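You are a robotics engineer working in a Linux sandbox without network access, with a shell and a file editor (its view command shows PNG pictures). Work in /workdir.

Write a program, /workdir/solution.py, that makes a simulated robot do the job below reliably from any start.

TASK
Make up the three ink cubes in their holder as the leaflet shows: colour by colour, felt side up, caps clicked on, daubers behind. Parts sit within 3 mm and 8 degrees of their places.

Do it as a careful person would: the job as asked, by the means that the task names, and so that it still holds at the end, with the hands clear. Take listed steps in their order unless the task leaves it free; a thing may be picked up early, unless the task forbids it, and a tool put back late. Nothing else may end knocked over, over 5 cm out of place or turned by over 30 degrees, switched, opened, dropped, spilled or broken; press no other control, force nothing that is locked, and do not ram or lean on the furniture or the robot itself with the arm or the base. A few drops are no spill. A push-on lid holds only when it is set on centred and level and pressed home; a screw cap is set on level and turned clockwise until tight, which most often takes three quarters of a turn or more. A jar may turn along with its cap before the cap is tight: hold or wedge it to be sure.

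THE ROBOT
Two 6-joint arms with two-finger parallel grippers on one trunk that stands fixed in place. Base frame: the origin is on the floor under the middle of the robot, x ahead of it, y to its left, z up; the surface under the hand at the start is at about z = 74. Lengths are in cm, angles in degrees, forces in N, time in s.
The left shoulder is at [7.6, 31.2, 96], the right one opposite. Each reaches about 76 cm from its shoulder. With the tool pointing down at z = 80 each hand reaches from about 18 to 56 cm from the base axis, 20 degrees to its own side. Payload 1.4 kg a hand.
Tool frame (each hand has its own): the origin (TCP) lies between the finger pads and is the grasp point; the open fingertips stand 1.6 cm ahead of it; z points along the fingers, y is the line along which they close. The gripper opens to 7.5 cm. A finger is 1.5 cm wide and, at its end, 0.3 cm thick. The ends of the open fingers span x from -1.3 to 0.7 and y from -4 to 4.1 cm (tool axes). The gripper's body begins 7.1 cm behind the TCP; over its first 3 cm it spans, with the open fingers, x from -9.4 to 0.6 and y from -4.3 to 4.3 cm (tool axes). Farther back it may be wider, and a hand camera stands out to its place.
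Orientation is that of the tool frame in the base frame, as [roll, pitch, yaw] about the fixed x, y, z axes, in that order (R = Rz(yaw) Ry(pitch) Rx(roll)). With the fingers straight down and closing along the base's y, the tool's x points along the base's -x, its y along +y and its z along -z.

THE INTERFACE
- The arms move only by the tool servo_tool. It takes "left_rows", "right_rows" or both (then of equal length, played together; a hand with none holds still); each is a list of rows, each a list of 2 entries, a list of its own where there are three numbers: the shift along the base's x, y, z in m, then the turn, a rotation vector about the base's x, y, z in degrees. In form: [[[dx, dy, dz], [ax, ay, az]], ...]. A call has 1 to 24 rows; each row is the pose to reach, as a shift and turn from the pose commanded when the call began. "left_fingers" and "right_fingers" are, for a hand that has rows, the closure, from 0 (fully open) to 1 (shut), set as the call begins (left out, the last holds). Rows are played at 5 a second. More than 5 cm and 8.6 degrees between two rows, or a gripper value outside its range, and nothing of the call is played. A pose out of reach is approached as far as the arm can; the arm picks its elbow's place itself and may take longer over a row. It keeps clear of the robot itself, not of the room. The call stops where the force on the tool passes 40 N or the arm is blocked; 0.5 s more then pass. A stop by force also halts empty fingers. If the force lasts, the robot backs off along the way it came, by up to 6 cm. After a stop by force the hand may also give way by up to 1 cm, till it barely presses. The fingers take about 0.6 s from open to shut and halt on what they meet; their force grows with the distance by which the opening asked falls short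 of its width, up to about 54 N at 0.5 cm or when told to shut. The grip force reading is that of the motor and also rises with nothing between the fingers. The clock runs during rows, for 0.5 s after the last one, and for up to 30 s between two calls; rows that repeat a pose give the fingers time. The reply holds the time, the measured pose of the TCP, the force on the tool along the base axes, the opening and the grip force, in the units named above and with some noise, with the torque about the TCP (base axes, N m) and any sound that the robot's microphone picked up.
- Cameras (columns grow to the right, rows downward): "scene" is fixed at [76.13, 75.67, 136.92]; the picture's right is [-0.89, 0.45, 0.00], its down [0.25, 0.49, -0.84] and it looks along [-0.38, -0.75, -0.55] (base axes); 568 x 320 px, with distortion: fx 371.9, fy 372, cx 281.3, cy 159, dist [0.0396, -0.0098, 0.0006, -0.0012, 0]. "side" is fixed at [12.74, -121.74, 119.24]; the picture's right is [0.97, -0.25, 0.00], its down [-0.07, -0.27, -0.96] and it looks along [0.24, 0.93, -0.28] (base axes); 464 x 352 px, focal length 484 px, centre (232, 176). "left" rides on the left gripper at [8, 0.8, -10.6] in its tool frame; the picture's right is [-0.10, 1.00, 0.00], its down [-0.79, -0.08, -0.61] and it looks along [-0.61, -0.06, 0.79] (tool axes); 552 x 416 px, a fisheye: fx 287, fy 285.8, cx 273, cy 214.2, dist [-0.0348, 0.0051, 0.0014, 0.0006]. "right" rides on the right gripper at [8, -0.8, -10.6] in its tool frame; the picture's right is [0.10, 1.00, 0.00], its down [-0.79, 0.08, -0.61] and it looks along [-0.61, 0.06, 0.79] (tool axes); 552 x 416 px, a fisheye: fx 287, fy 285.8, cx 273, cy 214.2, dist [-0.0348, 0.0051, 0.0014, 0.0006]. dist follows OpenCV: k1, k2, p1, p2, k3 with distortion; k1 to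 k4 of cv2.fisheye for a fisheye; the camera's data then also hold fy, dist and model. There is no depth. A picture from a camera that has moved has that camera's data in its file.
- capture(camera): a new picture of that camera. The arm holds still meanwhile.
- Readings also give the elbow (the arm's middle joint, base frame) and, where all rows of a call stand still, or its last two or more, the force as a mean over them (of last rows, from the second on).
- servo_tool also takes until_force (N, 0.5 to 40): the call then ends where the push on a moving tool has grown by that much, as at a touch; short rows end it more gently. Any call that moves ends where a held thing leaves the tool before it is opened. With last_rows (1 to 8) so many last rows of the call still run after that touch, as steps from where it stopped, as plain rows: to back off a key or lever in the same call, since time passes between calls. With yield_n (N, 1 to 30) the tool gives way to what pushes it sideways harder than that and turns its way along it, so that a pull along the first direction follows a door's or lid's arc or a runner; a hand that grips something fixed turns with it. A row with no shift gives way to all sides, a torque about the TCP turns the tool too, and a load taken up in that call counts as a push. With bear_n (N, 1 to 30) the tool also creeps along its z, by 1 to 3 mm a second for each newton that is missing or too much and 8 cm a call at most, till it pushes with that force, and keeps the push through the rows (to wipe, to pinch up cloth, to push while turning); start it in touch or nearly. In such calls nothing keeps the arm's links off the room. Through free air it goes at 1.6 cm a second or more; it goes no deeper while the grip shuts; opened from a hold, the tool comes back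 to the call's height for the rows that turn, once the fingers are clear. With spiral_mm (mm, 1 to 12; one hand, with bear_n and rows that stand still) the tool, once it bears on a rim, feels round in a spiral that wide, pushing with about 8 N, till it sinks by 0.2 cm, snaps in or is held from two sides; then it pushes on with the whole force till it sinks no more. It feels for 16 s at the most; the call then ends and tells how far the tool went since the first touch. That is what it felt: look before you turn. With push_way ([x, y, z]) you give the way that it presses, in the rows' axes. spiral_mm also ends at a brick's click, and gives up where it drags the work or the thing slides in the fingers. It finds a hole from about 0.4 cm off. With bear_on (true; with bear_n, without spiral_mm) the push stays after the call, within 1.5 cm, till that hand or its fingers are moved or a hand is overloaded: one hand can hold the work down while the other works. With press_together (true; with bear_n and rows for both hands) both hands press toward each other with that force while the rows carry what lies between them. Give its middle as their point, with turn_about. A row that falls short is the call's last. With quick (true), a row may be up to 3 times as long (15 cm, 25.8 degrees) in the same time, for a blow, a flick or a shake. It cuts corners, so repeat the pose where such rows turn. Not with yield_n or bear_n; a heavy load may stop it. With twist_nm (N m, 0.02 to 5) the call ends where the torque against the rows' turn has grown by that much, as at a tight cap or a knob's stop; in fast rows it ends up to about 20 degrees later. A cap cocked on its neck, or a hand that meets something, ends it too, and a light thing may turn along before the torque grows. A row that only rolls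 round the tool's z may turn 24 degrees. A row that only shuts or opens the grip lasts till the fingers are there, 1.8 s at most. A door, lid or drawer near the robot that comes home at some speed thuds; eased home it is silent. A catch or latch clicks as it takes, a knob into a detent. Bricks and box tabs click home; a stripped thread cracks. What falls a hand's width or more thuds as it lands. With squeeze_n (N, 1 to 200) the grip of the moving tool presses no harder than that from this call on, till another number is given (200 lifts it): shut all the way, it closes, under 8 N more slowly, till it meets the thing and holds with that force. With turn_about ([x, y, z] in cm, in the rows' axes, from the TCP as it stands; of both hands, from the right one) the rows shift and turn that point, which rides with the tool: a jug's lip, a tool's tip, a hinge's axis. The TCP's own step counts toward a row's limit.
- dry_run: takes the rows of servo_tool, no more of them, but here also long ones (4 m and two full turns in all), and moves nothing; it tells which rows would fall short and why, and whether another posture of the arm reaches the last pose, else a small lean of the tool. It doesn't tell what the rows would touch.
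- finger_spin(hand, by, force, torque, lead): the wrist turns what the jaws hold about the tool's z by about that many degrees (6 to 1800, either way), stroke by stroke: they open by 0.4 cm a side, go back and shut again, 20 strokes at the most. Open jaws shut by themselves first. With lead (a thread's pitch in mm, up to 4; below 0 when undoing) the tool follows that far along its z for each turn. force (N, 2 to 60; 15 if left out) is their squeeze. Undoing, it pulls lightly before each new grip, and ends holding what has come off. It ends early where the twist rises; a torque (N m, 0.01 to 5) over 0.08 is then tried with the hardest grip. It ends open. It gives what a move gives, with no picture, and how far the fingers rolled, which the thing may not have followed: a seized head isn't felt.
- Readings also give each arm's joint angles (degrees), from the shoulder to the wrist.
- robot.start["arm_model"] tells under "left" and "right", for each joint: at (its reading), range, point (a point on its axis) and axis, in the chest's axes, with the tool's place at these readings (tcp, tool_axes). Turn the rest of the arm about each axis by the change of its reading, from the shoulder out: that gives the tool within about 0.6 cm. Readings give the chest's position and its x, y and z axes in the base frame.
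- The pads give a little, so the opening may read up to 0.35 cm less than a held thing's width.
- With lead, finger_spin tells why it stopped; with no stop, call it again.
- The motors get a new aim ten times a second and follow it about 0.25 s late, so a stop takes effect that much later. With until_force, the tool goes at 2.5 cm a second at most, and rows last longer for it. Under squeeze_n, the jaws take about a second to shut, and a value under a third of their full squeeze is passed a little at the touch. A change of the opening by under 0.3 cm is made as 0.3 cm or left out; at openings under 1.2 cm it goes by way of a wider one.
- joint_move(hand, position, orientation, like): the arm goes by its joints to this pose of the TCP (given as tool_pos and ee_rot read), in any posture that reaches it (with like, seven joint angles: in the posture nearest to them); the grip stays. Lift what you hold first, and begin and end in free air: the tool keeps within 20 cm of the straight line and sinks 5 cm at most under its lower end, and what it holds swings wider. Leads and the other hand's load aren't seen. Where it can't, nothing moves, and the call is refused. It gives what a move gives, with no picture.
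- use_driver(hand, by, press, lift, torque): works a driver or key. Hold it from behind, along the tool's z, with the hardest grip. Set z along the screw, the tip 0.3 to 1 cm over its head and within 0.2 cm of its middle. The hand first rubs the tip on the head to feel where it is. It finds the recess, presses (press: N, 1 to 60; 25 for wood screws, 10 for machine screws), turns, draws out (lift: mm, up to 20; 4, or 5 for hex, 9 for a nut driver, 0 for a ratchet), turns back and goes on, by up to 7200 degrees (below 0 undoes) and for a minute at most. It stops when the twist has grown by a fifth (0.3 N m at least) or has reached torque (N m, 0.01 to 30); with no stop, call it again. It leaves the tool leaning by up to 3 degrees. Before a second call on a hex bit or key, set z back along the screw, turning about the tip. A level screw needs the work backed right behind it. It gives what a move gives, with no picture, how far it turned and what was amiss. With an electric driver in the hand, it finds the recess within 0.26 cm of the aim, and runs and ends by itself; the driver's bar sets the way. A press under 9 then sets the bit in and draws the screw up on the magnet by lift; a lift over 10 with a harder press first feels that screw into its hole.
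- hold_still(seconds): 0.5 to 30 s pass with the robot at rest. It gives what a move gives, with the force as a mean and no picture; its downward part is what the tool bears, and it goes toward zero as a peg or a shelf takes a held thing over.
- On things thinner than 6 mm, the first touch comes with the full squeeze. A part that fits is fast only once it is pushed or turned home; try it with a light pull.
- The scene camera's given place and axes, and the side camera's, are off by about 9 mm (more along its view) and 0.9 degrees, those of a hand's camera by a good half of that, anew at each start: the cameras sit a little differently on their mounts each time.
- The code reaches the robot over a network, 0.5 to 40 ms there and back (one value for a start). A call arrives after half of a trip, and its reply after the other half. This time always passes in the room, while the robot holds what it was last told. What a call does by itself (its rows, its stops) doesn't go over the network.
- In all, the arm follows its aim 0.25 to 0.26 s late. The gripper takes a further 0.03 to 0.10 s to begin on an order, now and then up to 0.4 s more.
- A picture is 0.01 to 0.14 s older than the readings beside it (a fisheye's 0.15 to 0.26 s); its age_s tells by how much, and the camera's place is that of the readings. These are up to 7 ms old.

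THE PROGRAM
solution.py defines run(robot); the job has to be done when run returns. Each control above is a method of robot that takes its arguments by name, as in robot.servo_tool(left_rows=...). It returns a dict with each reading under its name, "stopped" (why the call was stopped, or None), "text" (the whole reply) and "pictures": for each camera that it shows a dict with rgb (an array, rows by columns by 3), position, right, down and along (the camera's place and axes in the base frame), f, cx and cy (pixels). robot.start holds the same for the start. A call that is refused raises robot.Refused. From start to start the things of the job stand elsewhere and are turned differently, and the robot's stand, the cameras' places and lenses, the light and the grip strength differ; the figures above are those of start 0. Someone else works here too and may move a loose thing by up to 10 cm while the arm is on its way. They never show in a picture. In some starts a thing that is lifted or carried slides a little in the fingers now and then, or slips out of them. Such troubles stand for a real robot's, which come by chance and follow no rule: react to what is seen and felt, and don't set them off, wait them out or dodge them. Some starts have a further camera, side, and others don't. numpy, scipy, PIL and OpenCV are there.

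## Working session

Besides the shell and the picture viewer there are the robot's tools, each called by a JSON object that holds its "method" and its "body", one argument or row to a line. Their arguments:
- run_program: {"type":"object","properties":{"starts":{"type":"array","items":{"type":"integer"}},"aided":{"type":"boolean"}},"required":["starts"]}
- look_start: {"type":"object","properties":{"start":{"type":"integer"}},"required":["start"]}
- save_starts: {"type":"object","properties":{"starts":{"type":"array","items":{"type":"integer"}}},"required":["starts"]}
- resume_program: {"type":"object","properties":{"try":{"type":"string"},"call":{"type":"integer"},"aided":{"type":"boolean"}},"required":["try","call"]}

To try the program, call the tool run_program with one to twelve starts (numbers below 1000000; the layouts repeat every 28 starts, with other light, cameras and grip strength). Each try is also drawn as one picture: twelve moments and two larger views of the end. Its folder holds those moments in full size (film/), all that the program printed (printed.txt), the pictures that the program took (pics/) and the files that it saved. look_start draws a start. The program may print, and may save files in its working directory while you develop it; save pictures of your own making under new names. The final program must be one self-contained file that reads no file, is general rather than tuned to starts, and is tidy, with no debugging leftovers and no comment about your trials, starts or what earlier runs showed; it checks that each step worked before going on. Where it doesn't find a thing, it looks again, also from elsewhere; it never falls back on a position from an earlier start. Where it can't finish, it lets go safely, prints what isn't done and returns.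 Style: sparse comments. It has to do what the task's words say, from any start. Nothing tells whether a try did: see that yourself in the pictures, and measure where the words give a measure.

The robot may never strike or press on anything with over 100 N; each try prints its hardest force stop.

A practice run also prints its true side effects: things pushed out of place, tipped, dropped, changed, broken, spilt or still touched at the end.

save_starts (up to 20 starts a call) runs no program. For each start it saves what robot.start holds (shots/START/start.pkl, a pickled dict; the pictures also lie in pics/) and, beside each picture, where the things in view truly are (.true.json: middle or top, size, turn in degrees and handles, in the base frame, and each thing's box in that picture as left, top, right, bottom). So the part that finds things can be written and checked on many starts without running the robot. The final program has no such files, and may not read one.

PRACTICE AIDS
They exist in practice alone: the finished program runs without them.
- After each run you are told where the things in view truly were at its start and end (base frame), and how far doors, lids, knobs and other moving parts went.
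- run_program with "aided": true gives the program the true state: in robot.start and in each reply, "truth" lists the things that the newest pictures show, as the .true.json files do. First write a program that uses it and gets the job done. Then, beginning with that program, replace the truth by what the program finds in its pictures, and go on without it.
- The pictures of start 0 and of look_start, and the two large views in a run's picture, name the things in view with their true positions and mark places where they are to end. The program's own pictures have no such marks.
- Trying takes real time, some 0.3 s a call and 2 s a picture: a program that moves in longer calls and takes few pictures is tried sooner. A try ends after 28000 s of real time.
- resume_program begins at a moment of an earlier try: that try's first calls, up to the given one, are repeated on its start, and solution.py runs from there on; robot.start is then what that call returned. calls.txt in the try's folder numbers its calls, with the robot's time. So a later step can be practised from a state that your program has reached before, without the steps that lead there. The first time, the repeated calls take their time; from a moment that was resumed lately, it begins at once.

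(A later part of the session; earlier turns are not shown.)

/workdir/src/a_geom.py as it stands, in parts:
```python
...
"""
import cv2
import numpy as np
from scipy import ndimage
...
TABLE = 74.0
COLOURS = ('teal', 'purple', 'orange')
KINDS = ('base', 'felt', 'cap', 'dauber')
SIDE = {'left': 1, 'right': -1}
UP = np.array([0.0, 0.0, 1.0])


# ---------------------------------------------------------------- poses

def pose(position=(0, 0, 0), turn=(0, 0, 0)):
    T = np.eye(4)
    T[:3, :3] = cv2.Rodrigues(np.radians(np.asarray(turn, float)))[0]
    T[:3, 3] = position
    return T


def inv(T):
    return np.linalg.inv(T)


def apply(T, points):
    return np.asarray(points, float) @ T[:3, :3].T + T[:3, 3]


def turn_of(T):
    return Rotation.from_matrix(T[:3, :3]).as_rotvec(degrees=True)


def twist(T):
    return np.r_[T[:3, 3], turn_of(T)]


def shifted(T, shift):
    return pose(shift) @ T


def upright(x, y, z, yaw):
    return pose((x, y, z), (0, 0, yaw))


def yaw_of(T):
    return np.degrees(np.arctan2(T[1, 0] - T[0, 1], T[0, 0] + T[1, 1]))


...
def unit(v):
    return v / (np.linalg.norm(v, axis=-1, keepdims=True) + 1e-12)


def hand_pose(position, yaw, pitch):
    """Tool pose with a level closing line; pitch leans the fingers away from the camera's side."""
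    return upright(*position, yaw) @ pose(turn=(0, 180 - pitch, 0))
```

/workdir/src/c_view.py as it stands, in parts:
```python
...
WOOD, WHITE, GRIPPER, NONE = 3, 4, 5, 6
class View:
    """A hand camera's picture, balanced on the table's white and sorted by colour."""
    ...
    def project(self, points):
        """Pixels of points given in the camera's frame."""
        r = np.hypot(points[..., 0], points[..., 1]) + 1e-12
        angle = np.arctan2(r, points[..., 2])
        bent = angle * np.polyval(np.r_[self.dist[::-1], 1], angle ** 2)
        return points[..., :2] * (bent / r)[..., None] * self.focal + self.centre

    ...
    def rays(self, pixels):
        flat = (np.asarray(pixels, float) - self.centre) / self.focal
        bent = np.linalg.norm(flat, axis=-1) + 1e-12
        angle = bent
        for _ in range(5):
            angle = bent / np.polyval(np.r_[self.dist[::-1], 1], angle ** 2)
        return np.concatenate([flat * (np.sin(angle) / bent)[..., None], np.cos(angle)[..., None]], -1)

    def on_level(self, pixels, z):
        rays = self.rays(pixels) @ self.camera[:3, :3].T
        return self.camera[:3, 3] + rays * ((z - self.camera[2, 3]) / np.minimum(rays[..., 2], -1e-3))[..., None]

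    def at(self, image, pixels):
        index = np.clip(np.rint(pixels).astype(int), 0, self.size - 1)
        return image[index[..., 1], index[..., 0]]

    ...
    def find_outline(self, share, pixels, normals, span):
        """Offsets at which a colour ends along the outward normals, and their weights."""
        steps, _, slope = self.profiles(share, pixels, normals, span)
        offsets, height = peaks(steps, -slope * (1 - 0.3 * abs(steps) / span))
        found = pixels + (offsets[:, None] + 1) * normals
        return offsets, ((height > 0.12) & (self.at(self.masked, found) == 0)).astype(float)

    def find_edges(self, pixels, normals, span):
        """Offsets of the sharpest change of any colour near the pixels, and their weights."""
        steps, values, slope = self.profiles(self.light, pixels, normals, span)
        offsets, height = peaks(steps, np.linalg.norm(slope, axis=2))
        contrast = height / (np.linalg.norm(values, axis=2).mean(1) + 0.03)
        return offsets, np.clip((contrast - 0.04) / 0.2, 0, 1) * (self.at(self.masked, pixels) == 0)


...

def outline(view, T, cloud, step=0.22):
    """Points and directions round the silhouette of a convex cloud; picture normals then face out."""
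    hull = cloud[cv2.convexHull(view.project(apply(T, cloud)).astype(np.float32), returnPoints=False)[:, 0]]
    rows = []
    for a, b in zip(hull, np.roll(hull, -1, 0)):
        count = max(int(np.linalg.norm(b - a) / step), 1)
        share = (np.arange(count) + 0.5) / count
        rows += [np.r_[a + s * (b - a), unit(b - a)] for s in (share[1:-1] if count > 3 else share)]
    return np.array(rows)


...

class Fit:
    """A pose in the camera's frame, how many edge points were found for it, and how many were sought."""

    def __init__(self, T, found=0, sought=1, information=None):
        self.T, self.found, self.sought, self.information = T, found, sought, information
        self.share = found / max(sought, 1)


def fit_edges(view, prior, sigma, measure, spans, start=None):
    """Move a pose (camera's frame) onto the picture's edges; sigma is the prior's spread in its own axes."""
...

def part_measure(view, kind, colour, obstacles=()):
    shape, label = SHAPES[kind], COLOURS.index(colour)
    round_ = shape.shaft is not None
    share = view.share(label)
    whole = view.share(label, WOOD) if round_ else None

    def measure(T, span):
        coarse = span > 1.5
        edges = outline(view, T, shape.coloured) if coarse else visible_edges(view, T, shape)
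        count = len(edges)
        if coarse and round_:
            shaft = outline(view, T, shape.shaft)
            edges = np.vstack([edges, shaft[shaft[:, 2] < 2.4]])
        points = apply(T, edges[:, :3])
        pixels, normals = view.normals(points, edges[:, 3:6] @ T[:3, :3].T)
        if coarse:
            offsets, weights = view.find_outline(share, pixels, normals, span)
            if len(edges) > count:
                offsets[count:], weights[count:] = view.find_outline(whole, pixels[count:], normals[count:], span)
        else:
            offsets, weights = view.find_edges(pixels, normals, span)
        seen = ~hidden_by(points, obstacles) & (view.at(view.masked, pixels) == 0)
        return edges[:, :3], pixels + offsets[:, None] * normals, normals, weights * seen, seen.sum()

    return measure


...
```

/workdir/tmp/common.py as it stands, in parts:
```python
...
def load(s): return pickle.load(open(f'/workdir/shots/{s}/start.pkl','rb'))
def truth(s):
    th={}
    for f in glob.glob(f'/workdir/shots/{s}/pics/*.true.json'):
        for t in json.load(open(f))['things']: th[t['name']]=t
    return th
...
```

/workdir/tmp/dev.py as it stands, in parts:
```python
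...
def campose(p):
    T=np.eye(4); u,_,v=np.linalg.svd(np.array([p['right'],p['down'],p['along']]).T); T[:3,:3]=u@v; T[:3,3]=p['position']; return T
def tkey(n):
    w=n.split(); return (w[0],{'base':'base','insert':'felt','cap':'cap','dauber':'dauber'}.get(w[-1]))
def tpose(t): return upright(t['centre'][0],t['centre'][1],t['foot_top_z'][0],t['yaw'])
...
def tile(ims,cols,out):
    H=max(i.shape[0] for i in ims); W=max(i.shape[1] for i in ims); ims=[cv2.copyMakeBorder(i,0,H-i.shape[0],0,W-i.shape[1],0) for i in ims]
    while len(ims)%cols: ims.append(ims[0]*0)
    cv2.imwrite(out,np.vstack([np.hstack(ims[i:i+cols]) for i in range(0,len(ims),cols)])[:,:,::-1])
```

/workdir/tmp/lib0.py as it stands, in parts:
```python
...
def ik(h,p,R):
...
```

```bash
cd /workdir && cat > src/b_shapes.py <<'E'


# ---------------------------------------------------------------- shapes

AXES = np.array([[1.0, 0, 0], [0, 1, 0], [-1, 0, 0], [0, -1, 0]])


def square_edges(half, z, margin=0.3, step=0.22):
    """Rows of point, direction and outward normal along a level square."""
    along = np.linspace(margin - half, half - margin, int(2 * (half - margin) / step) + 1)
    return np.array([np.r_[n * half + np.cross(UP, n) * t + UP * z, np.cross(UP, n), n]
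                     for n in AXES for t in along])


def circle_edges(radius, z, count=28):
    a = np.arange(count) * 2 * np.pi / count
    n = np.c_[np.cos(a), np.sin(a), 0 * a]
    return np.c_[n * radius + UP * z, np.cross(UP, n), n]


def facing(edges, outward, upward):
    return np.c_[edges[:, :6], outward * edges[:, 6:] + upward * UP]


def solid(*levels):
    """Points of a convex body, from squares (half width, corner radius, height) or circles (radius, height)."""
    rings = []
    for half, *radius, z in levels:
        if radius:
            arc = [(half - radius[0] * (1 - np.cos(a)), half - radius[0] * (1 - np.sin(a)))
                   for a in np.linspace(0, np.pi / 2, 4)]
            rings += [n * a + np.cross(UP, n) * b + UP * z for n in AXES for a, b in arc]
        else:
            rings += list(circle_edges(half, z, 40)[:, :3])
    return np.array(rings)


def block(half, low, high):
    return np.array([[-half, -half, low], [half, half, high]])


class Shape:
    """A part with its origin in the middle of its underside; lines are edges inside its outline."""

    def __init__(self, width, height, pieces, coloured, lines):
        self.width, self.height, self.pieces, self.lines = width, height, pieces, lines
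        self.coloured = np.vstack(pieces) if coloured is None else coloured
        self.box = block(width / 2, 0, height)


def make_shapes(d):
    return {
        'base': Shape(4.0, 2.1, [solid((2.0, d[0], d[1]), (2.0, d[0], d[2])),
                                 solid((d[3], 0, 1.6), (d[3], 0, d[4]), (d[5], 0, d[6]))], None,
                      facing(square_edges(d[7], d[6]), -1, -0.12)),
        'felt': Shape(2.8, 1.5, [solid((1.4, d[8], d[9]), (1.4, d[8], d[10] - d[11]), (1.4 - d[11], d[8], d[10]))], None,
                      facing(square_edges(d[12], d[13]), 1, -0.3)),
        'cap': Shape(4.0, 1.6, [solid((2.0, d[14], d[15]), (2.0, d[14], d[16] - d[17]), (2.0 - d[17], d[14], d[16]))], None,
                     facing(circle_edges(d[18], d[19]), 0, 1)),
        'dauber': Shape(2.2, 4.8, [solid((d[20] - d[21], 0), (d[20], d[21]), (d[20], 3.3)),
                                   solid((d[22], d[23]), (d[22], d[24]), (d[25], d[26]), (d[27], 4.7), (0.1, 4.8))],
                        solid((d[22], d[28]), (d[22], d[24]), (d[25], d[26]), (d[27], 4.7), (0.1, 4.8)),
                        facing(circle_edges(d[22], d[28], 36), 1, -0.3)),
    }


DIMS = np.array([.2, 0, 1.6, 1.8, 1.95, 1.65, 2.1, 1.45, .1, .6, 1.5, .03, 1.4, 0, .15, 0, 1.6, .08, 1, 1.62,
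                 1.0, .08, 1.1, 3.2, 4.05, .95, 4.5, .6, 3.6])
SHAPES = make_shapes(DIMS)

HOLDER_TOP = TABLE + 2.0
COLUMN = {'orange': 7.5, 'purple': 0.0, 'teal': -7.5}
DAUBER_ROW = 5.8
POCKETS = ((0.0, 2.05), (DAUBER_ROW, 1.05))
FRAME = 0.5
PLATE = np.array([[-4.0, -12.4, -2.0], [8.3, 12.4, 0.0]])


def frame_edges():
    """Edges of the holder's painted frames, with their colours; normals point off the paint."""
    edges, colours = [], []
    for colour, y in COLUMN.items():
        for x, half in POCKETS:
            for rim in (facing(square_edges(half, 0, step=0.35), -1, 0),
                        square_edges(half + FRAME, 0, margin=0.65, step=0.35)):
                edges.append(rim + np.r_[x, y, np.zeros(7)])
                colours += [COLOURS.index(colour)] * len(rim)
    return np.vstack(edges), np.array(colours)


FRAME_EDGES, FRAME_COLOURS = frame_edges()


def blocked(points, eye, box, grow):
    """Which of the points a box hides from the eye."""
    way = eye - points + 1e-9
    a, b = (box[0] - grow - points) / way, (box[1] + grow - points) / way
    enter, leave = np.minimum(a, b).max(1), np.maximum(a, b).min(1)
    return (leave > np.maximum(enter, 0)) & (enter < 1)


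def distance_to(box, points):
    return np.linalg.norm(np.maximum(np.maximum(box[0] - points, points - box[1]), 0), axis=-1)
E
python - <<'E'
s=open('/workdir/src/c_view.py').read()
a=s.index('def outline(view'); b=s.index('class Fit:')
s=s[:a]+'''def hull_of(view, T, cloud):
    pixels = view.project(apply(T, cloud)).astype(np.float32)
    order = cv2.convexHull(pixels, returnPoints=False)[:, 0]
    return cloud[order], pixels[order]


def outline(view, T, cloud, step=4.0):
    """Points and directions round the silhouette of a convex cloud; their picture normals face out."""
    hull, pixels = hull_of(view, T, cloud)
    sides = np.roll(hull, -1, 0) - hull
    lengths = np.linalg.norm(np.roll(pixels, -1, 0) - pixels, axis=1)
    ends = np.cumsum(lengths)
    marks = np.linspace(0, ends[-1], int(np.clip(ends[-1] / step, 24, 90)), endpoint=False)
    i = np.searchsorted(ends, marks, side='right')
    return np.c_[hull[i] + sides[i] * (1 - (ends[i] - marks) / lengths[i])[:, None], unit(sides[i])]


def silhouette(view, T, pieces):
    rows = []
    for piece in pieces:
        edges = outline(view, T, piece)
        for other in pieces:
            if other is not piece:
                hull = hull_of(view, T, other)[1]
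                edges = edges[[cv2.pointPolygonTest(hull, p, True) < -0.7
                               for p in view.project(apply(T, edges[:, :3])).tolist()]]
        rows.append(edges)
    return np.vstack(rows)


def visible_edges(view, T, shape):
    lines = shape.lines
    seen = ((inv(T)[:3, 3] - lines[:, :3]) * lines[:, 6:]).sum(1) > 0
    return np.vstack([silhouette(view, T, shape.pieces), lines[seen, :6]])


def hidden_by(view, points, obstacles):
    """Which points (camera's frame) lie behind the gripper or one of the (pose, box) pairs (base frame)."""
    hidden = view.at(view.masked, view.project(points)) > 0
    for T, box in obstacles:
        back = inv(T) @ view.camera
        hidden |= blocked(apply(back, points), back[:3, 3], box, 0.1)
    return hidden


'''+s[b:]
a=s.index('def part_measure')
s=s[:a]+'''def part_measure(view, name, obstacles=()):
    shape, label = SHAPES[name.kind], COLOURS.index(name.colour)
    share = view.share(label, WOOD) if name.kind == 'dauber' else view.share(label)

    def measure(T, span):
        coarse = span > 1.5
        edges = silhouette(view, T, shape.pieces) if coarse else visible_edges(view, T, shape)
        points = apply(T, edges[:, :3])
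        pixels, normals = view.normals(points, edges[:, 3:] @ T[:3, :3].T)
        offsets, weights = view.find_outline(share, pixels, normals, span) if coarse else view.find_edges(pixels, normals, span)
        seen = ~hidden_by(view, points, obstacles)
        return edges[:, :3], pixels + offsets[:, None] * normals, normals, weights * seen, seen.sum()

    return measure


def holder_measure(view, obstacles=()):
    shares = [view.share(label) for label in range(3)]

    def measure(T, span):
        points = apply(T, FRAME_EDGES[:, :3])
        pixels, normals = view.normals(points, FRAME_EDGES[:, 3:6] @ T[:3, :3].T)
        width = ((view.project(points + FRAME * FRAME_EDGES[:, 6:] @ T[:3, :3].T) - pixels) * normals).sum(1)
        normals = normals * np.sign(width)[:, None]
        offsets, weights = np.zeros((2, len(points)))
        for label, share in enumerate(shares):
            own = FRAME_COLOURS == label
            if span > 1.5:
                offsets[own], weights[own] = view.find_outline(share, pixels[own], normals[own], span)
            else:
                offsets[own], weights[own] = view.find_edges(pixels[own], normals[own], span)
        seen = ~hidden_by(view, points, obstacles) & (abs(width) > (1.5 if span > 1.5 else 2.8))
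        return FRAME_EDGES[:, :3], pixels + offsets[:, None] * normals, normals, weights * seen, seen.sum()

    return measure
'''
open('/workdir/src/c_view.py','w').write(s)
s=open('/workdir/src/a_geom.py').read()
s=s.replace('import cv2\n','from collections import namedtuple\n\nimport cv2\n').replace("UP = np.array([0.0, 0.0, 1.0])\n","UP = np.array([0.0, 0.0, 1.0])\n\nName = namedtuple('Name', 'colour kind')\n")
open('/workdir/src/a_geom.py','w').write(s)
s=open('/workdir/tmp/dev.py').read()
s=s.replace("w=n.split(); return (w[0],","w=n.split(); return Name(w[0],")
open('/workdir/tmp/dev.py','w').write(s)
E
cat > src/d_find.py <<'E'


# ---------------------------------------------------------------- finding things

def find_holder(view):
    """A rough pose of the holder, from the pattern of its frames on a map of the table."""
    cell = 0.25
    x, y = np.meshgrid(np.arange(22, 80, cell), np.arange(-50, 50, cell), indexing='ij')
    pixels = view.pixels(np.stack([x, y, np.full(x.shape, HOLDER_TOP)], -1)).astype(np.float32)
    maps = [cv2.GaussianBlur(cv2.remap(view.share(label), pixels, None, cv2.INTER_LINEAR), (0, 0), 1.5)
            for label in range(4)]
    spots = np.stack(np.meshgrid(*[np.arange(-16, 16.1, cell)] * 2, indexing='ij'), -1)
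    best = (-np.inf, None)
    for yaw in range(-24, 25, 6):
        for stretch in ((0.8, 0.9), (0.9, 0.95), (1, 1), (1.12, 1.06), (1.25, 1.12)):
            local = spots / stretch @ upright(0, 0, 0, yaw)[:2, :2]
            plate = ((local > PLATE[0, :2]) & (local < PLATE[1, :2])).all(-1)
            score = 0.3 * cv2.matchTemplate(maps[WOOD], (plate - 0.4 * ~plate).astype(np.float32), cv2.TM_CCORR) / plate.sum()
            for label, colour in enumerate(COLOURS):
                rings = sum(abs(abs(local - (row, COLUMN[colour])).max(-1) - half - FRAME / 2) < FRAME / 2
                            for row, half in POCKETS).astype(np.float32)
                score += cv2.matchTemplate(maps[label], rings / rings.sum() - plate / np.float32(plate.sum()), cv2.TM_CCORR)
            i, j = np.unravel_index(score.argmax(), score.shape)
            best = max(best, (score[i, j], (x[i, j] + 16, y[i, j] + 16, HOLDER_TOP, yaw)))
    return upright(*best[1])


def fit_holder(view, guess, spread, obstacles=()):
    """The holder's pose in the camera's frame; spread is the guess's error in cm."""
    prior = inv(view.camera) @ guess
    spans = [s for s in (20, 14, 10, 7) if s < 1.5 * spread * view.focal[0] / np.linalg.norm(prior[:3, 3])]
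    sigma = spread * np.array([1, 1, 1, 2, 2, 2])
    return fit_edges(view, prior, sigma, holder_measure(view, obstacles), spans + [5, 4, 2.5, 1.5, 1.5, 1.5])


def fit_part(view, name, guess, sigma, obstacles=(), spans=(8, 5, 3, 1.5, 1.5, 1.5)):
    """A part's fit, with its pose in the base frame."""
    fit = fit_edges(view, inv(view.camera) @ guess, sigma, part_measure(view, name, obstacles), spans)
    fit.T = view.camera @ fit.T
    return fit


def centroid(polygon):
    m = cv2.moments(polygon)
    return np.array([m['m10'], m['m01']]) / max(m['m00'], 1e-9)


def match_blob(view, blob, kind):
    """How well a part standing on the table explains a convex blob, and that part's pose."""
    cloud, back = SHAPES[kind].coloured, inv(view.camera)
    level = TABLE + (cloud[:, 2].min() + cloud[:, 2].max()) / 2
    middle, area = centroid(blob), cv2.contourArea(blob)
    place = aim = view.on_level(middle, level)

    def seen_at(yaw):
        return hull_of(view, back @ upright(*place[:2], TABLE, yaw), cloud)[1]

    def overlap(yaw):
        hull = seen_at(yaw)
        common = cv2.intersectConvexConvex((hull + middle - centroid(hull)).astype(np.float32), blob)[0]
        return common / (area + cv2.contourArea(hull) - common)

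    if not 0.55 < area / max(cv2.contourArea(seen_at(0)), 1) < 1.6:
        return 0.0, None
    yaw = 0 if kind == 'dauber' else max(range(0, 90, 15), key=overlap)
    yaw = 0 if kind == 'dauber' else max(range(yaw - 9, yaw + 10, 3), key=overlap)
    place = 2 * aim - view.on_level(centroid(seen_at(yaw)), level)
    return overlap(yaw), upright(*place[:2], TABLE, yaw)


def marks_agree(view, T, kind):
    """Caps have a white disc, daubers a wooden shaft; bases and felts have neither."""
    shape = SHAPES[kind]
    top = view.at(view.label, view.pixels(apply(T, circle_edges(0.5, shape.height)[:, :3])))
    if kind == 'dauber':
        shaft = view.pixels(apply(T, [(0, 0, z) for z in np.arange(0, 3, 0.2)]))
        shaft = view.at(view.label, shaft)
        return 0.8 + 0.2 * min(3 * np.mean(shaft == WOOD), 1)
    return 1 - 0.5 * abs(np.mean(top > 2) - (kind == 'cap'))


def sight_parts(view):
    """Yields name, pose and score of whatever looks like a part on the table."""
    for label, colour in enumerate(COLOURS):
        mask = cv2.morphologyEx((view.label == label).astype(np.uint8), cv2.MORPH_OPEN, np.ones((2, 2)), anchor=(0, 0))
        mask = np.roll(mask, (1, 1), (0, 1))
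        for contour in cv2.findContours(mask, cv2.RETR_EXTERNAL, cv2.CHAIN_APPROX_NONE)[0]:
            points = contour[:, 0]
            if len(points) < 20 or view.at(view.masked, points).mean() > 0.08:
                continue
            blob = cv2.convexHull(np.vstack([points + 0.5 * n for n in AXES[:, :2]]).astype(np.float32))[:, 0]
            x, y, _ = view.on_level(centroid(blob), TABLE + 1)
            if not (12 < x < 90 and abs(y) < 62):
                continue
            solidity = min(1.06 * cv2.contourArea(contour) / max(cv2.contourArea(cv2.convexHull(contour)), 1), 1)
            matches = [(*match_blob(view, blob, kind), kind) for kind in KINDS]
            matches = [(score * solidity * marks_agree(view, T, kind), kind, T) for score, T, kind in matches if score]
            if matches:
                score, kind, T = max(matches, key=lambda m: m[0])
                if score > 0.7:
                    yield Name(colour, kind), T, score


def find_tip(view, guess):
    """The pixel of a fingertip, which points up in the picture."""
    zoom, half = 4, 24
    shade = cv2.getRectSubPix(view.light.max(2), (2 * half + 1,) * 2, tuple(guess))
    dark = cv2.resize(shade, None, fx=zoom, fy=zoom, interpolation=cv2.INTER_CUBIC) < 0.45 * np.percentile(shade, 75)
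    blobs, _ = ndimage.label(dark)
    root = np.bincount(blobs[-1], minlength=2)[1:].argmax() + 1
    y, x = np.nonzero(blobs == root)
    if len(y) == 0 or y.min() == 0:
        return None
    return guess - half + (np.array([x[y < y.min() + 2 * zoom].mean(), y.min() - 0.5]) + 0.5) / zoom - 0.5
E
cd tmp && cat > t7.py <<'E'
from dev import *
import time
for run,s in (('006_start28',28),('005_start0',0)):
  L=pickle.load(open(f'../runs/{run}/log.pkl','rb')); th=truth(s)
  for l in [l for l in L if l[0]=='cap'][:22:2]:
    p=l[2]
    if p.get('model')!='fisheye': continue
    t0=time.time(); v=View(p,campose(p)); t1=time.time(); H=find_holder(v); t2=time.time(); f=fit_holder(v,H,1.5); t3=time.time()
    print(l[1],H[:2,3],'%.0f'%yaw_of(H),f.found,f.sought,twist(v.camera@f.T),'t %.2f %.2f %.2f'%(t1-t0,t2-t1,t3-t2),end=' ')
    tips=[find_tip(v,v.project(apply(inv(pose([8,.8*SIDE[l[1]],-10.6],[-28.48,-31.32,91.76] if l[1]=='left' else [-30.546,-27.728,81.085])),[.4,sg*3.85,1.6]))) for sg in (-1,1)]
    print(tips)
    tt={tkey(n):t for n,t in th.items()}
    S=list(sight_parts(v)); print('    ',' '.join('%s%s:%.2f/%.1f'%(n.colour[0],n.kind[0],sc,np.linalg.norm(T[:2,3]-tt[n]['centre'][:2])) for n,T,sc in S),'%.2f'%(time.time()-t3))
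E
python t7.py
```

```text
left [48.25 -4.25] 0 0 1 [48.87 -5.54 75.29  0.65 -1.03  1.95] t 0.03 0.43 0.02 [array([199.52, 194.2 ]), array([352.4 , 181.38])]
     tb:0.91/1.2 tf:0.92/1.2 pb:0.92/1.0 od:0.82/32.5 od:0.75/11.6 oc:0.85/15.1 oc:0.95/1.2 0.05
left [48.25 -4.25] 0 0 1 [49.18 -5.8  74.93  1.14 -1.68  2.  ] t 0.02 0.43 0.02 [array([200.73, 209.7 ]), array([323.41, 192.13])]
     td:0.76/1.7 tf:0.90/1.1 pb:0.92/1.0 od:0.82/32.5 od:0.74/11.6 od:0.94/1.1 oc:0.76/15.1 oc:0.95/1.2 0.05
left [48.25 -4.25] 0 0 1 [49.1  -5.69 75.03  1.06 -1.65  2.21] t 0.01 0.40 0.02 [array([200.66, 209.7 ]), None]
     td:0.75/1.7 tc:0.76/1.4 tf:0.90/1.1 pf:0.95/1.0 pb:0.93/1.0 of:0.82/1.8 od:0.76/11.7 od:0.92/1.1 oc:0.87/15.1 oc:0.96/1.2 0.05
left [48.25 -6.  ] 0 124 124 [47.5  -5.15 76.64 -0.62 -0.57  1.03] t 0.02 0.44 0.04 [array([199.48, 194.2 ]), array([352.31, 181.38])]
     td:0.93/3.3 tf:0.97/1.0 pb:0.97/0.6 of:0.89/3.5 od:0.93/0.8 oc:0.85/16.3 0.06
left [ 52.   -10.75] 0 0 1 [ 52.   -10.75  76.    -0.     0.    -0.  ] t 0.01 0.50 0.01 [array([199.56, 194.2 ]), array([352.36, 181.38])]
     tb:0.93/2.7 tf:0.80/3.8 pf:0.89/1.9 pb:0.85/1.4 ob:0.91/60.7 oc:0.79/2.7 0.05
left [49.   -8.75] 0 0 1 [48.47 -8.75 76.53 -0.9  -1.35  1.4 ] t 0.01 0.43 0.02 [array([199.64, 193.95]), array([352.26, 181.38])]
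     td:0.83/10.1 tf:0.89/2.5 tc:0.78/2.5 pf:0.92/0.9 pb:0.92/1.2 od:0.79/2.5 oc:0.89/1.7 0.05
left [58.75 24.5 ] -24 42 132 [ 59.7   24.97  75.45  -1.54   2.57 -23.84] t 0.01 0.41 0.04 [array([199.61, 194.2 ]), array([352.3 , 181.38])]
     tc:0.82/3.1 tb:0.91/1.7 pf:0.88/0.9 ob:0.74/56.2 0.05
left [47.5  33.75] 24 23 378 [47.51 32.71 75.43  0.84  1.43 22.11] t 0.02 0.44 0.04 [array([199.67, 194.2 ]), array([352.29, 181.38])]
     tb:0.97/1.0 tc:0.91/1.5 pf:0.96/0.6 od:0.89/1.0 0.03
left [48.5  -6.75] 0 246 246 [47.72 -5.3  76.99 -1.23 -0.89  1.28] t 0.02 0.42 0.04 [None, array([352.29, 181.38])]
     td:0.92/4.6 tc:0.87/1.7 tb:0.94/0.7 tf:0.95/1.3 pf:0.97/0.4 of:0.86/5.4 od:0.74/13.8 od:0.90/1.0 oc:0.77/16.1 oc:0.95/1.0 0.06
left [63.75 20.5 ] 24 0 1 [63.75 20.5  76.   -0.    0.   24.  ] t 0.01 0.44 0.01 [array([199.48, 193.7 ]), array([331.38, 174.88])]
      0.03
left [ 40.25 -18.25] -6 0 1 [ 40.25 -18.25  76.    -0.     0.    -6.  ] t 0.01 0.41 0.01 [array([199.62, 194.2 ]), array([352.39, 181.13])]
     pb:0.71/64.4 ob:0.75/47.9 0.03
left [46.75 -6.25] 0 356 356 [46.53 -5.57 76.96 -0.54 -0.83  1.06] t 0.02 0.43 0.04 [array([188.27, 187.2 ]), array([350.3 , 173.38])]
     td:0.75/7.3 tb:0.94/0.4 tc:0.82/33.7 tf:0.95/0.9 pd:0.88/3.0 pc:0.75/18.2 pf:0.97/0.6 of:0.95/2.4 od:0.92/0.4 oc:0.97/0.6 0.06
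left [46.75 -6.5 ] 0 396 396 [46.17 -5.8  76.99 -1.45 -0.9   1.13] t 0.01 0.43 0.04 [array([188.27, 187.2 ]), array([349.9 , 173.63])]
     td:0.74/7.9 tc:0.97/0.2 tc:0.74/34.6 pd:0.73/22.5 of:0.88/4.3 od:0.92/0.7 0.05
left [46.5  -6.25] 0 345 345 [46.04 -5.4  76.93 -1.57 -0.67  1.08] t 0.01 0.41 0.06 [array([204.13, 177.7 ]), array([350.05, 173.88])]
     td:0.83/2.5 tc:0.73/35.1 pd:0.77/23.3 ob:0.87/8.4 0.04
left [46.25 -6.  ] 0 363 363 [46.59 -4.95 76.98 -1.16 -0.78  0.99] t 0.01 0.40 0.04 [array([188.29, 187.45]), None]
     tf:0.97/0.8 pd:0.94/4.9 pc:0.71/17.1 ob:0.95/6.2 0.05
left [46.75 -6.25] 0 362 363 [46.93 -5.05 77.23 -0.94 -0.94  1.23] t 0.01 0.39 0.03 [array([188.2, 187.7]), array([350.1 , 173.88])]
     tf:0.97/0.7 ob:0.73/47.2 0.04
left [46.75 -6.5 ] 0 71 72 [46.75 -5.11 77.66 -1.8  -1.36  0.64] t 0.01 0.37 0.03 [array([188.21, 187.7 ]), array([370.79, 163.63])]
     tf:0.95/0.9 td:0.89/3.3 tc:0.95/0.5 pd:0.92/6.8 pb:0.97/0.7 pf:0.98/0.4 of:0.89/5.1 of:0.71/40.3 0.04
left [47. -6.] 0 396 396 [46.94 -5.33 77.64 -2.48 -0.88  0.87] t 0.01 0.37 0.03 [array([187.66, 186.45]), array([349.95, 173.63])]
     pb:0.90/0.5 pf:0.93/0.3 pd:0.92/4.7 ob:0.89/6.7 oc:0.97/0.2 od:0.95/0.2 of:0.88/3.5 0.05
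left [47.75 -6.75] 0 227 227 [47.71 -4.45 77.43 -0.43 -1.66  1.11] t 0.01 0.38 0.03 [array([188.31, 187.45]), array([350.05, 174.13])]
     tc:0.92/1.5 pb:0.96/0.0 pf:0.91/0.6 ob:0.90/5.3 oc:0.72/15.8 od:0.88/0.7 0.04
left [47.75 -7.  ] 0 221 221 [47.72 -4.65 77.62 -0.81 -1.62  1.02] t 0.01 0.37 0.03 [array([188.24, 187.45]), array([370.09, 162.88])]
     tc:0.93/1.5 pb:0.95/0.2 pf:0.92/0.5 ob:0.93/6.2 oc:0.71/15.9 od:0.89/0.8 0.04
left [43.25  8.  ] 12 51 205 [45.    4.92 72.26 -5.76  1.64 11.64] t 0.01 0.37 0.03 [array([188.31, 187.45]), array([349.94, 174.13])]
     tb:0.97/0.7 pf:0.97/0.2 oc:0.96/0.6 0.04
left [43.25 11.5 ] -24 26 142 [ 43.33  12.52  75.86  -0.97  -0.31 -23.94] t 0.01 0.39 0.04 [array([188.27, 187.45]), array([349.96, 174.13])]
     tf:0.92/0.7 tb:0.96/0.3 0.03
```

```bash
cd /workdir && cat > src/e_arm.py <<'E'


# ---------------------------------------------------------------- arms

UPPER, FORE, WRIST_LINK, ELBOW_BEND = 26.4, 25.22, 7.4, 13.76
WRIST = np.array([-4.4, 0.0, -16.63])
LOWEST = np.array([-100, -88, ELBOW_BEND, -88, 2, -118])
HIGHEST = np.array([100, 118, 175, 88, 178, 118])
JOINT_LAG = np.array([0.09, 0.33, 0.2, 0.18, 0.14, 0.2])
TIP_CORNER = np.array([0.4, 0.1, 1.6])


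def cross(a, b):
    return np.array([a[1] * b[2] - a[2] * b[1], a[2] * b[0] - a[0] * b[2], a[0] * b[1] - a[1] * b[0]])


def joints_for(side, T):
    """Joint angles for a tool pose; beyond reach, the elbow's angle goes on past its limit."""
    R = T[:3, :3]
    wrist = T[:3, 3] + R @ WRIST - (6, 30 * side, 96)
    swing = np.arctan2(wrist[1], wrist[0])
    out, across = np.array([np.cos(swing), np.sin(swing), 0]), np.array([-np.sin(swing), np.cos(swing), 0])
    z = R[:, 2]
    slope = np.arctan2(z[2], z @ out)
    normal = cross(across, np.cos(slope) * out + np.sin(slope) * UP)
    u, v = wrist @ out - 2 - WRIST_LINK * np.cos(slope), wrist[2] - WRIST_LINK * np.sin(slope)
    c = (u * u + v * v - UPPER ** 2 - FORE ** 2) / (2 * UPPER * FORE)
    bend = np.arccos(max(c, -1)) if c <= 1 else -np.arccosh(c)
    upper = np.arctan2(v, u) + np.arctan2(FORE * np.sin(bend), UPPER + FORE * np.cos(bend))
    elbow = bend + np.radians(ELBOW_BEND)
    return np.degrees([-side * swing, np.pi / 2 - upper, elbow, upper - elbow - slope, np.arccos(-side * z @ across),
                       side * np.arctan2(R[:, 0] @ cross(normal, z), R[:, 0] @ normal)])


def forward(side, joints):
    """The tool's pose, and the weight's leverage on shoulder, elbow and wrist."""
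    q = np.radians(joints)
    out = np.array([np.cos(q[0]), -side * np.sin(q[0]), 0])
    across = np.array([-out[1], out[0], 0])
    slopes = np.pi / 2 - q[1] + np.array([0, np.radians(ELBOW_BEND) - q[2], -q[2] - q[3]])
    links = np.outer(np.cos(slopes), out) + np.outer(np.sin(slopes), UP)
    z = links[2] * np.sin(q[4]) - side * across * np.cos(q[4])
    normal = cross(across, links[2])
    x = normal * np.cos(q[5]) + side * cross(normal, z) * np.sin(q[5])
    T = np.eye(4)
    T[:3, :3] = np.array([x, cross(z, x), z]).T
    T[:3, 3] = (6, 30 * side, 96) + 2 * out + (UPPER, FORE, WRIST_LINK) @ links - T[:3, :3] @ WRIST
    upper, fore, hand = np.cos(slopes) * (UPPER, FORE, WRIST_LINK) + (0, 0, 4.6 * z @ out)
    return T, np.array([(2.6 * upper + 1.9 * fore + hand) / 100, (1.9 * fore + hand) / 60, hand / 20])


def joint_margin(joints):
    return min((joints - LOWEST).min(), (HIGHEST - joints).min())


def between(A, B, share):
    T = pose(turn=share * turn_of(B @ inv(A))) @ A
    T[:3, 3] = A[:3, 3] + share * (B[:3, 3] - A[:3, 3])
    return T


def gap(A, B):
    return np.linalg.norm(A[:3, 3] - B[:3, 3]), np.linalg.norm(turn_of(A @ inv(B)))


class Arm:
    """One arm; poses given to it and by it are true ones, corrected by its calibration."""

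    def __init__(self, robot, hand):
        self.robot, self.hand, self.side = robot, hand, SIDE[hand]
        self.reply = robot.start
        self.command = self.reading
        self.mount = inv(self.reading) @ camera_pose(robot.start['pictures'][hand])
        # joint offsets, sag of three joints, shift and turn of the camera on its mount
        self.errors = np.zeros(15)
        self.home = hand_pose((25, 44 * self.side, 96), 0, 0)
        self.parked = True

    @property
    def reading(self):
        T = pose(self.reply[self.hand + '_tool_pos'])
        T[:3, :3] = Rotation.from_euler('xyz', self.reply[self.hand + '_ee_rot'], degrees=True).as_matrix()
        return T

    @property
    def width(self):
        return self.reply[self.hand + '_width']

    @property
    def force(self):
        return np.array(self.reply.get(self.hand + '_mean force', self.reply[self.hand + '_contact_force']))

    @property
    def tool(self):
        return self.true_tool(self.reading, self.errors)

    def joint_errors(self, joints, errors):
        return errors[:6] + np.r_[0, errors[6:9] * forward(self.side, joints)[1], 0, 0]

    def true_tool(self, reading, errors):
        joints = joints_for(self.side, reading)
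        return forward(self.side, joints + self.joint_errors(joints, errors))[0]

    def true_mount(self, errors):
        return pose(errors[9:12]) @ self.mount @ pose(turn=errors[12:])

    def true_camera(self, reading, errors):
        return self.true_tool(reading, errors) @ self.true_mount(errors)

    def joints(self, T):
        """The joint readings at which the tool is truly at T."""
        true = joints_for(self.side, T)
        return true - self.joint_errors(true - self.joint_errors(true, self.errors), self.errors)

    def margin(self, T):
        true = joints_for(self.side, T)
        return min(joint_margin(true), joint_margin(true - self.errors[:6] - (0, 0, self.errors[7], 0, 0, 0)))

    def look(self):
        view = View(self.robot.capture(camera=self.hand)['pictures'][self.hand], self.true_camera(self.reading, self.errors))
        view.reading = self.reading
        return view

    def play(self, poses, **options):
        """Send commanded poses as rows; False if the arm was stopped on the way."""
        if 'opening' in options:
            options[self.hand + '_fingers'] = float(np.clip(1 - options.pop('opening') / 7.5, 0, 1))
        for first in range(0, len(poses), 24):
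            chunk = poses[first:first + 24]
            rows = [[((T[:3, 3] - self.command[:3, 3]) / 100).tolist(), turn_of(T @ inv(self.command)).tolist()] for T in chunk]
            self.reply = self.robot.servo_tool(**{self.hand + '_rows': rows}, **options)
            self.command = chunk[-1]
            if self.reply['stopped'] or 'out of reach' in self.reply['text']:
                self.command = self.reading
                return False
        return True

    def follow(self, joint_path, pace=4.0, **options):
        """Run through joint positions in even rows, and come to rest at the last."""
        poses, last = [], self.command
        for joints in joint_path:
            T = forward(self.side, np.clip(joints, LOWEST + 2, HIGHEST - 0.5))[0]
            shift, turn = gap(last, T)
            count = int(max(shift / pace, turn / 8.0)) + 1
            poses += [between(last, T, (i + 1) / count) for i in range(count)]
            last = T
        arrived = self.play(poses + poses[-1:], **options)
        if gap(self.command, self.reading)[0] > 1.2:
            self.command = self.reading
        return arrived

    def line(self, start, target, pace):
        shift, turn = gap(start, target)
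        count = int(max(shift / (0.9 * pace), turn / 7.0)) + 1
        return [self.joints(between(start, target, (i + 1) / count)) for i in range(count)]

    def move(self, target, pace=2.0, **options):
        """Go straight to the target, aiming past it by the joints' friction."""
        self.parked = False
        path = self.line(self.tool, target, pace)
        way = path[-1] - joints_for(self.side, self.reading)
        return self.follow([q + JOINT_LAG * np.clip(way / 0.15, -1, 1) for q in path], pace, **options)

    def settle(self, target, shift=0.06, turn=0.3, tries=5):
        for _ in range(tries):
            off = gap(self.tool, target)
            if off[0] < shift and off[1] < turn:
                break
            now, aim = joints_for(self.side, self.reading), joints_for(self.side, self.command)
            way = self.joints(target) - now
            stuck = np.maximum(0.7 * JOINT_LAG - np.sign(way) * (aim - now), 0)
            self.follow([aim + way + stuck * np.clip(way / 0.1, -1, 1)])

    def travel(self, target, floor, **options):
        """Rise to the floor height, swing over by the joints and come down on the target."""
        self.parked = False
        start = self.tool
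        above, over = self.raised(start, floor), self.raised(target, floor)
        a, b = joints_for(self.side, above), joints_for(self.side, over)
        fine = [forward(self.side, a + share * (b - a))[0] for share in np.linspace(0, 1, 9)]
        count = int(8 * max(max(s / 3.6, t / 7.0) for s, t in map(gap, fine, fine[1:]))) + 1
        swing = [self.raised(forward(self.side, a + (i + 1) / count * (b - a))[0], floor) for i in range(count)]
        path = self.line(start, above, 2.5) + [self.joints(T) for T in swing] + self.line(over, target, 2.5)
        return self.follow(path, **options)

    def raised(self, T, height):
        """T lifted to a height, and drawn back as far as the reach demands."""
        rise = height - T[2, 3]
        if rise <= 0:
            return T
        back = unit(np.r_[(6, 30 * self.side) - T[:2, 3], 0])
        return max((shifted(T, rise * (UP + k * back)) for k in np.arange(0, 0.8, 0.1)), key=lambda P: min(self.margin(P), 4))

    def grip(self, opening, rows=4, **options):
        self.play([self.command] * rows, opening=opening, **options)


def camera_pose(picture):
    T = pose(picture['position'])
    T[:3, :3] = Rotation.from_matrix(np.array([picture['right'], picture['down'], picture['along']]).T).as_matrix()
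    return T


def tip_points(width):
    return np.array([(TIP_CORNER + (0, width / 2, 0)) * (1, side, 1) for side in (-1, 1)])


def calibrate(holder, sights, tips):
    """Fit the arms' errors and the holder's pose to (arm, view, holder fit) triples and to fingertip rays."""
    arms = list(dict.fromkeys(arm for arm, _, _ in sights))
    spread = np.tile([2] * 6 + [1.5] * 3 + [0.4] * 3 + [0.5] * 3, len(arms))
    weights = [np.linalg.cholesky(inv(4 * inv(fit.information + np.eye(6)) + np.diag([0.08] * 3 + [0.12] * 3) ** 2)).T
               for _, _, fit in sights]

    def misses(x):
        errors = dict(zip(arms, x[3:].reshape(-1, 15)))
        H = upright(x[0], x[1], HOLDER_TOP, x[2])
        rows = [W @ twist(inv(arm.true_camera(view.reading, errors[arm]) @ fit.T) @ H)
                for (arm, view, fit), W in zip(sights, weights)]
        rows += [(unit(apply(inv(arm.true_mount(errors[arm])), tip_points(7.5))) - tips[arm]).ravel() / 0.002
                 for arm in arms if arm in tips]
        return np.concatenate(rows + [x[3:] / spread])

    x = np.r_[holder[:2, 3], yaw_of(holder), np.concatenate([arm.errors for arm in arms])]
    x = least_squares(misses, x, loss='soft_l1', f_scale=2.5, max_nfev=15, ftol=1e-4).x
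    for arm, errors in zip(arms, x[3:].reshape(-1, 15)):
        arm.errors = errors
    return upright(x[0], x[1], HOLDER_TOP, x[2])
E
cd tmp && cat > t8.py <<'E'
from dev import *
from lib0 import ik,Rof
rng=np.random.default_rng(0)
for s,h in ((1,'left'),(-1,'right')):
  for i in range(3):
    T=hand_pose((45+rng.normal()*4,10*s+rng.normal()*5,80),rng.normal()*40,20+rng.normal()*10)
    q=joints_for(s,T); print(q, abs(q-ik(h,T[:3,3],T[:3,:3])).max(), abs(forward(s,q)[0]-T).max(),forward(s,q)[1])
d=load(0); print(d['arm_model']['left'])
E
python t8.py | cut -c1-1500
```

```text
[ 29.58  41.37  89.48  36.76 107.15  53.32] 7.105427357601002e-15 1.7763568394002505e-15 [0.91 0.75 0.13]
[ 32.32  38.1   96.01  42.78 119.32  83.66] 1.4210854715202004e-14 7.105427357601002e-15 [0.84 0.7  0.03]
[36.47 39.04 94.26 26.67 94.   10.83] 1.4210854715202004e-14 5.329070518200751e-15 [0.89 0.76 0.21]
[ 31.45  28.31 110.97  38.76 102.53  81.07] 1.4210854715202004e-14 1.7763568394002505e-15 [0.72 0.66 0.02]
[ 27.84  26.85 117.99   5.23  95.73   9.85] 2.6645352591003757e-15 7.105427357601002e-15 [0.73 0.7  0.3 ]
[ 37.75  46.53  80.3   42.5  111.08  62.37] 1.4210854715202004e-14 7.105427357601002e-15 [0.96 0.77 0.11]
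{'at': [-37.3, 4.12, 0.0, 95.81, 79.57, 90.43, -37.24], 'range': [[-148.0, 173.0], [-88.0, 118.0], [0.0, 0.0], [2.0, 175.0], [-88.0, 88.0], [2.0, 178.0], [-118.0, 118.0]], 'point': [[6.0, 30.0, -4.09], [7.59, 31.21, 0.0], [7.59, 31.21, 0.0], [9.1, 32.36, 26.33], [29.12, 47.61, 28.02], [32.32, 50.04, 20.65], [29.18, 47.69, 17.09]], 'axis': [[0.0, 0.0, -1.0], [-0.6059, 0.7955, 0.0], [0.0, 0.0, 0.0], [-0.6059, 0.7955, 0.0], [-0.6059, 0.7955, 0.0], [0.7955, 0.6059, 0.0087], [-0.0024, -0.0113, 0.9999]], 'slides': [False, False, False, False, False, False, False], 'tcp': [24.81, 47.83, 3.98], 'tool_axes': [[-1.0, -0.001, -0.0024], [-0.001, 0.9999, 0.0113], [0.0024, 0.0113, -0.9999]]}
```

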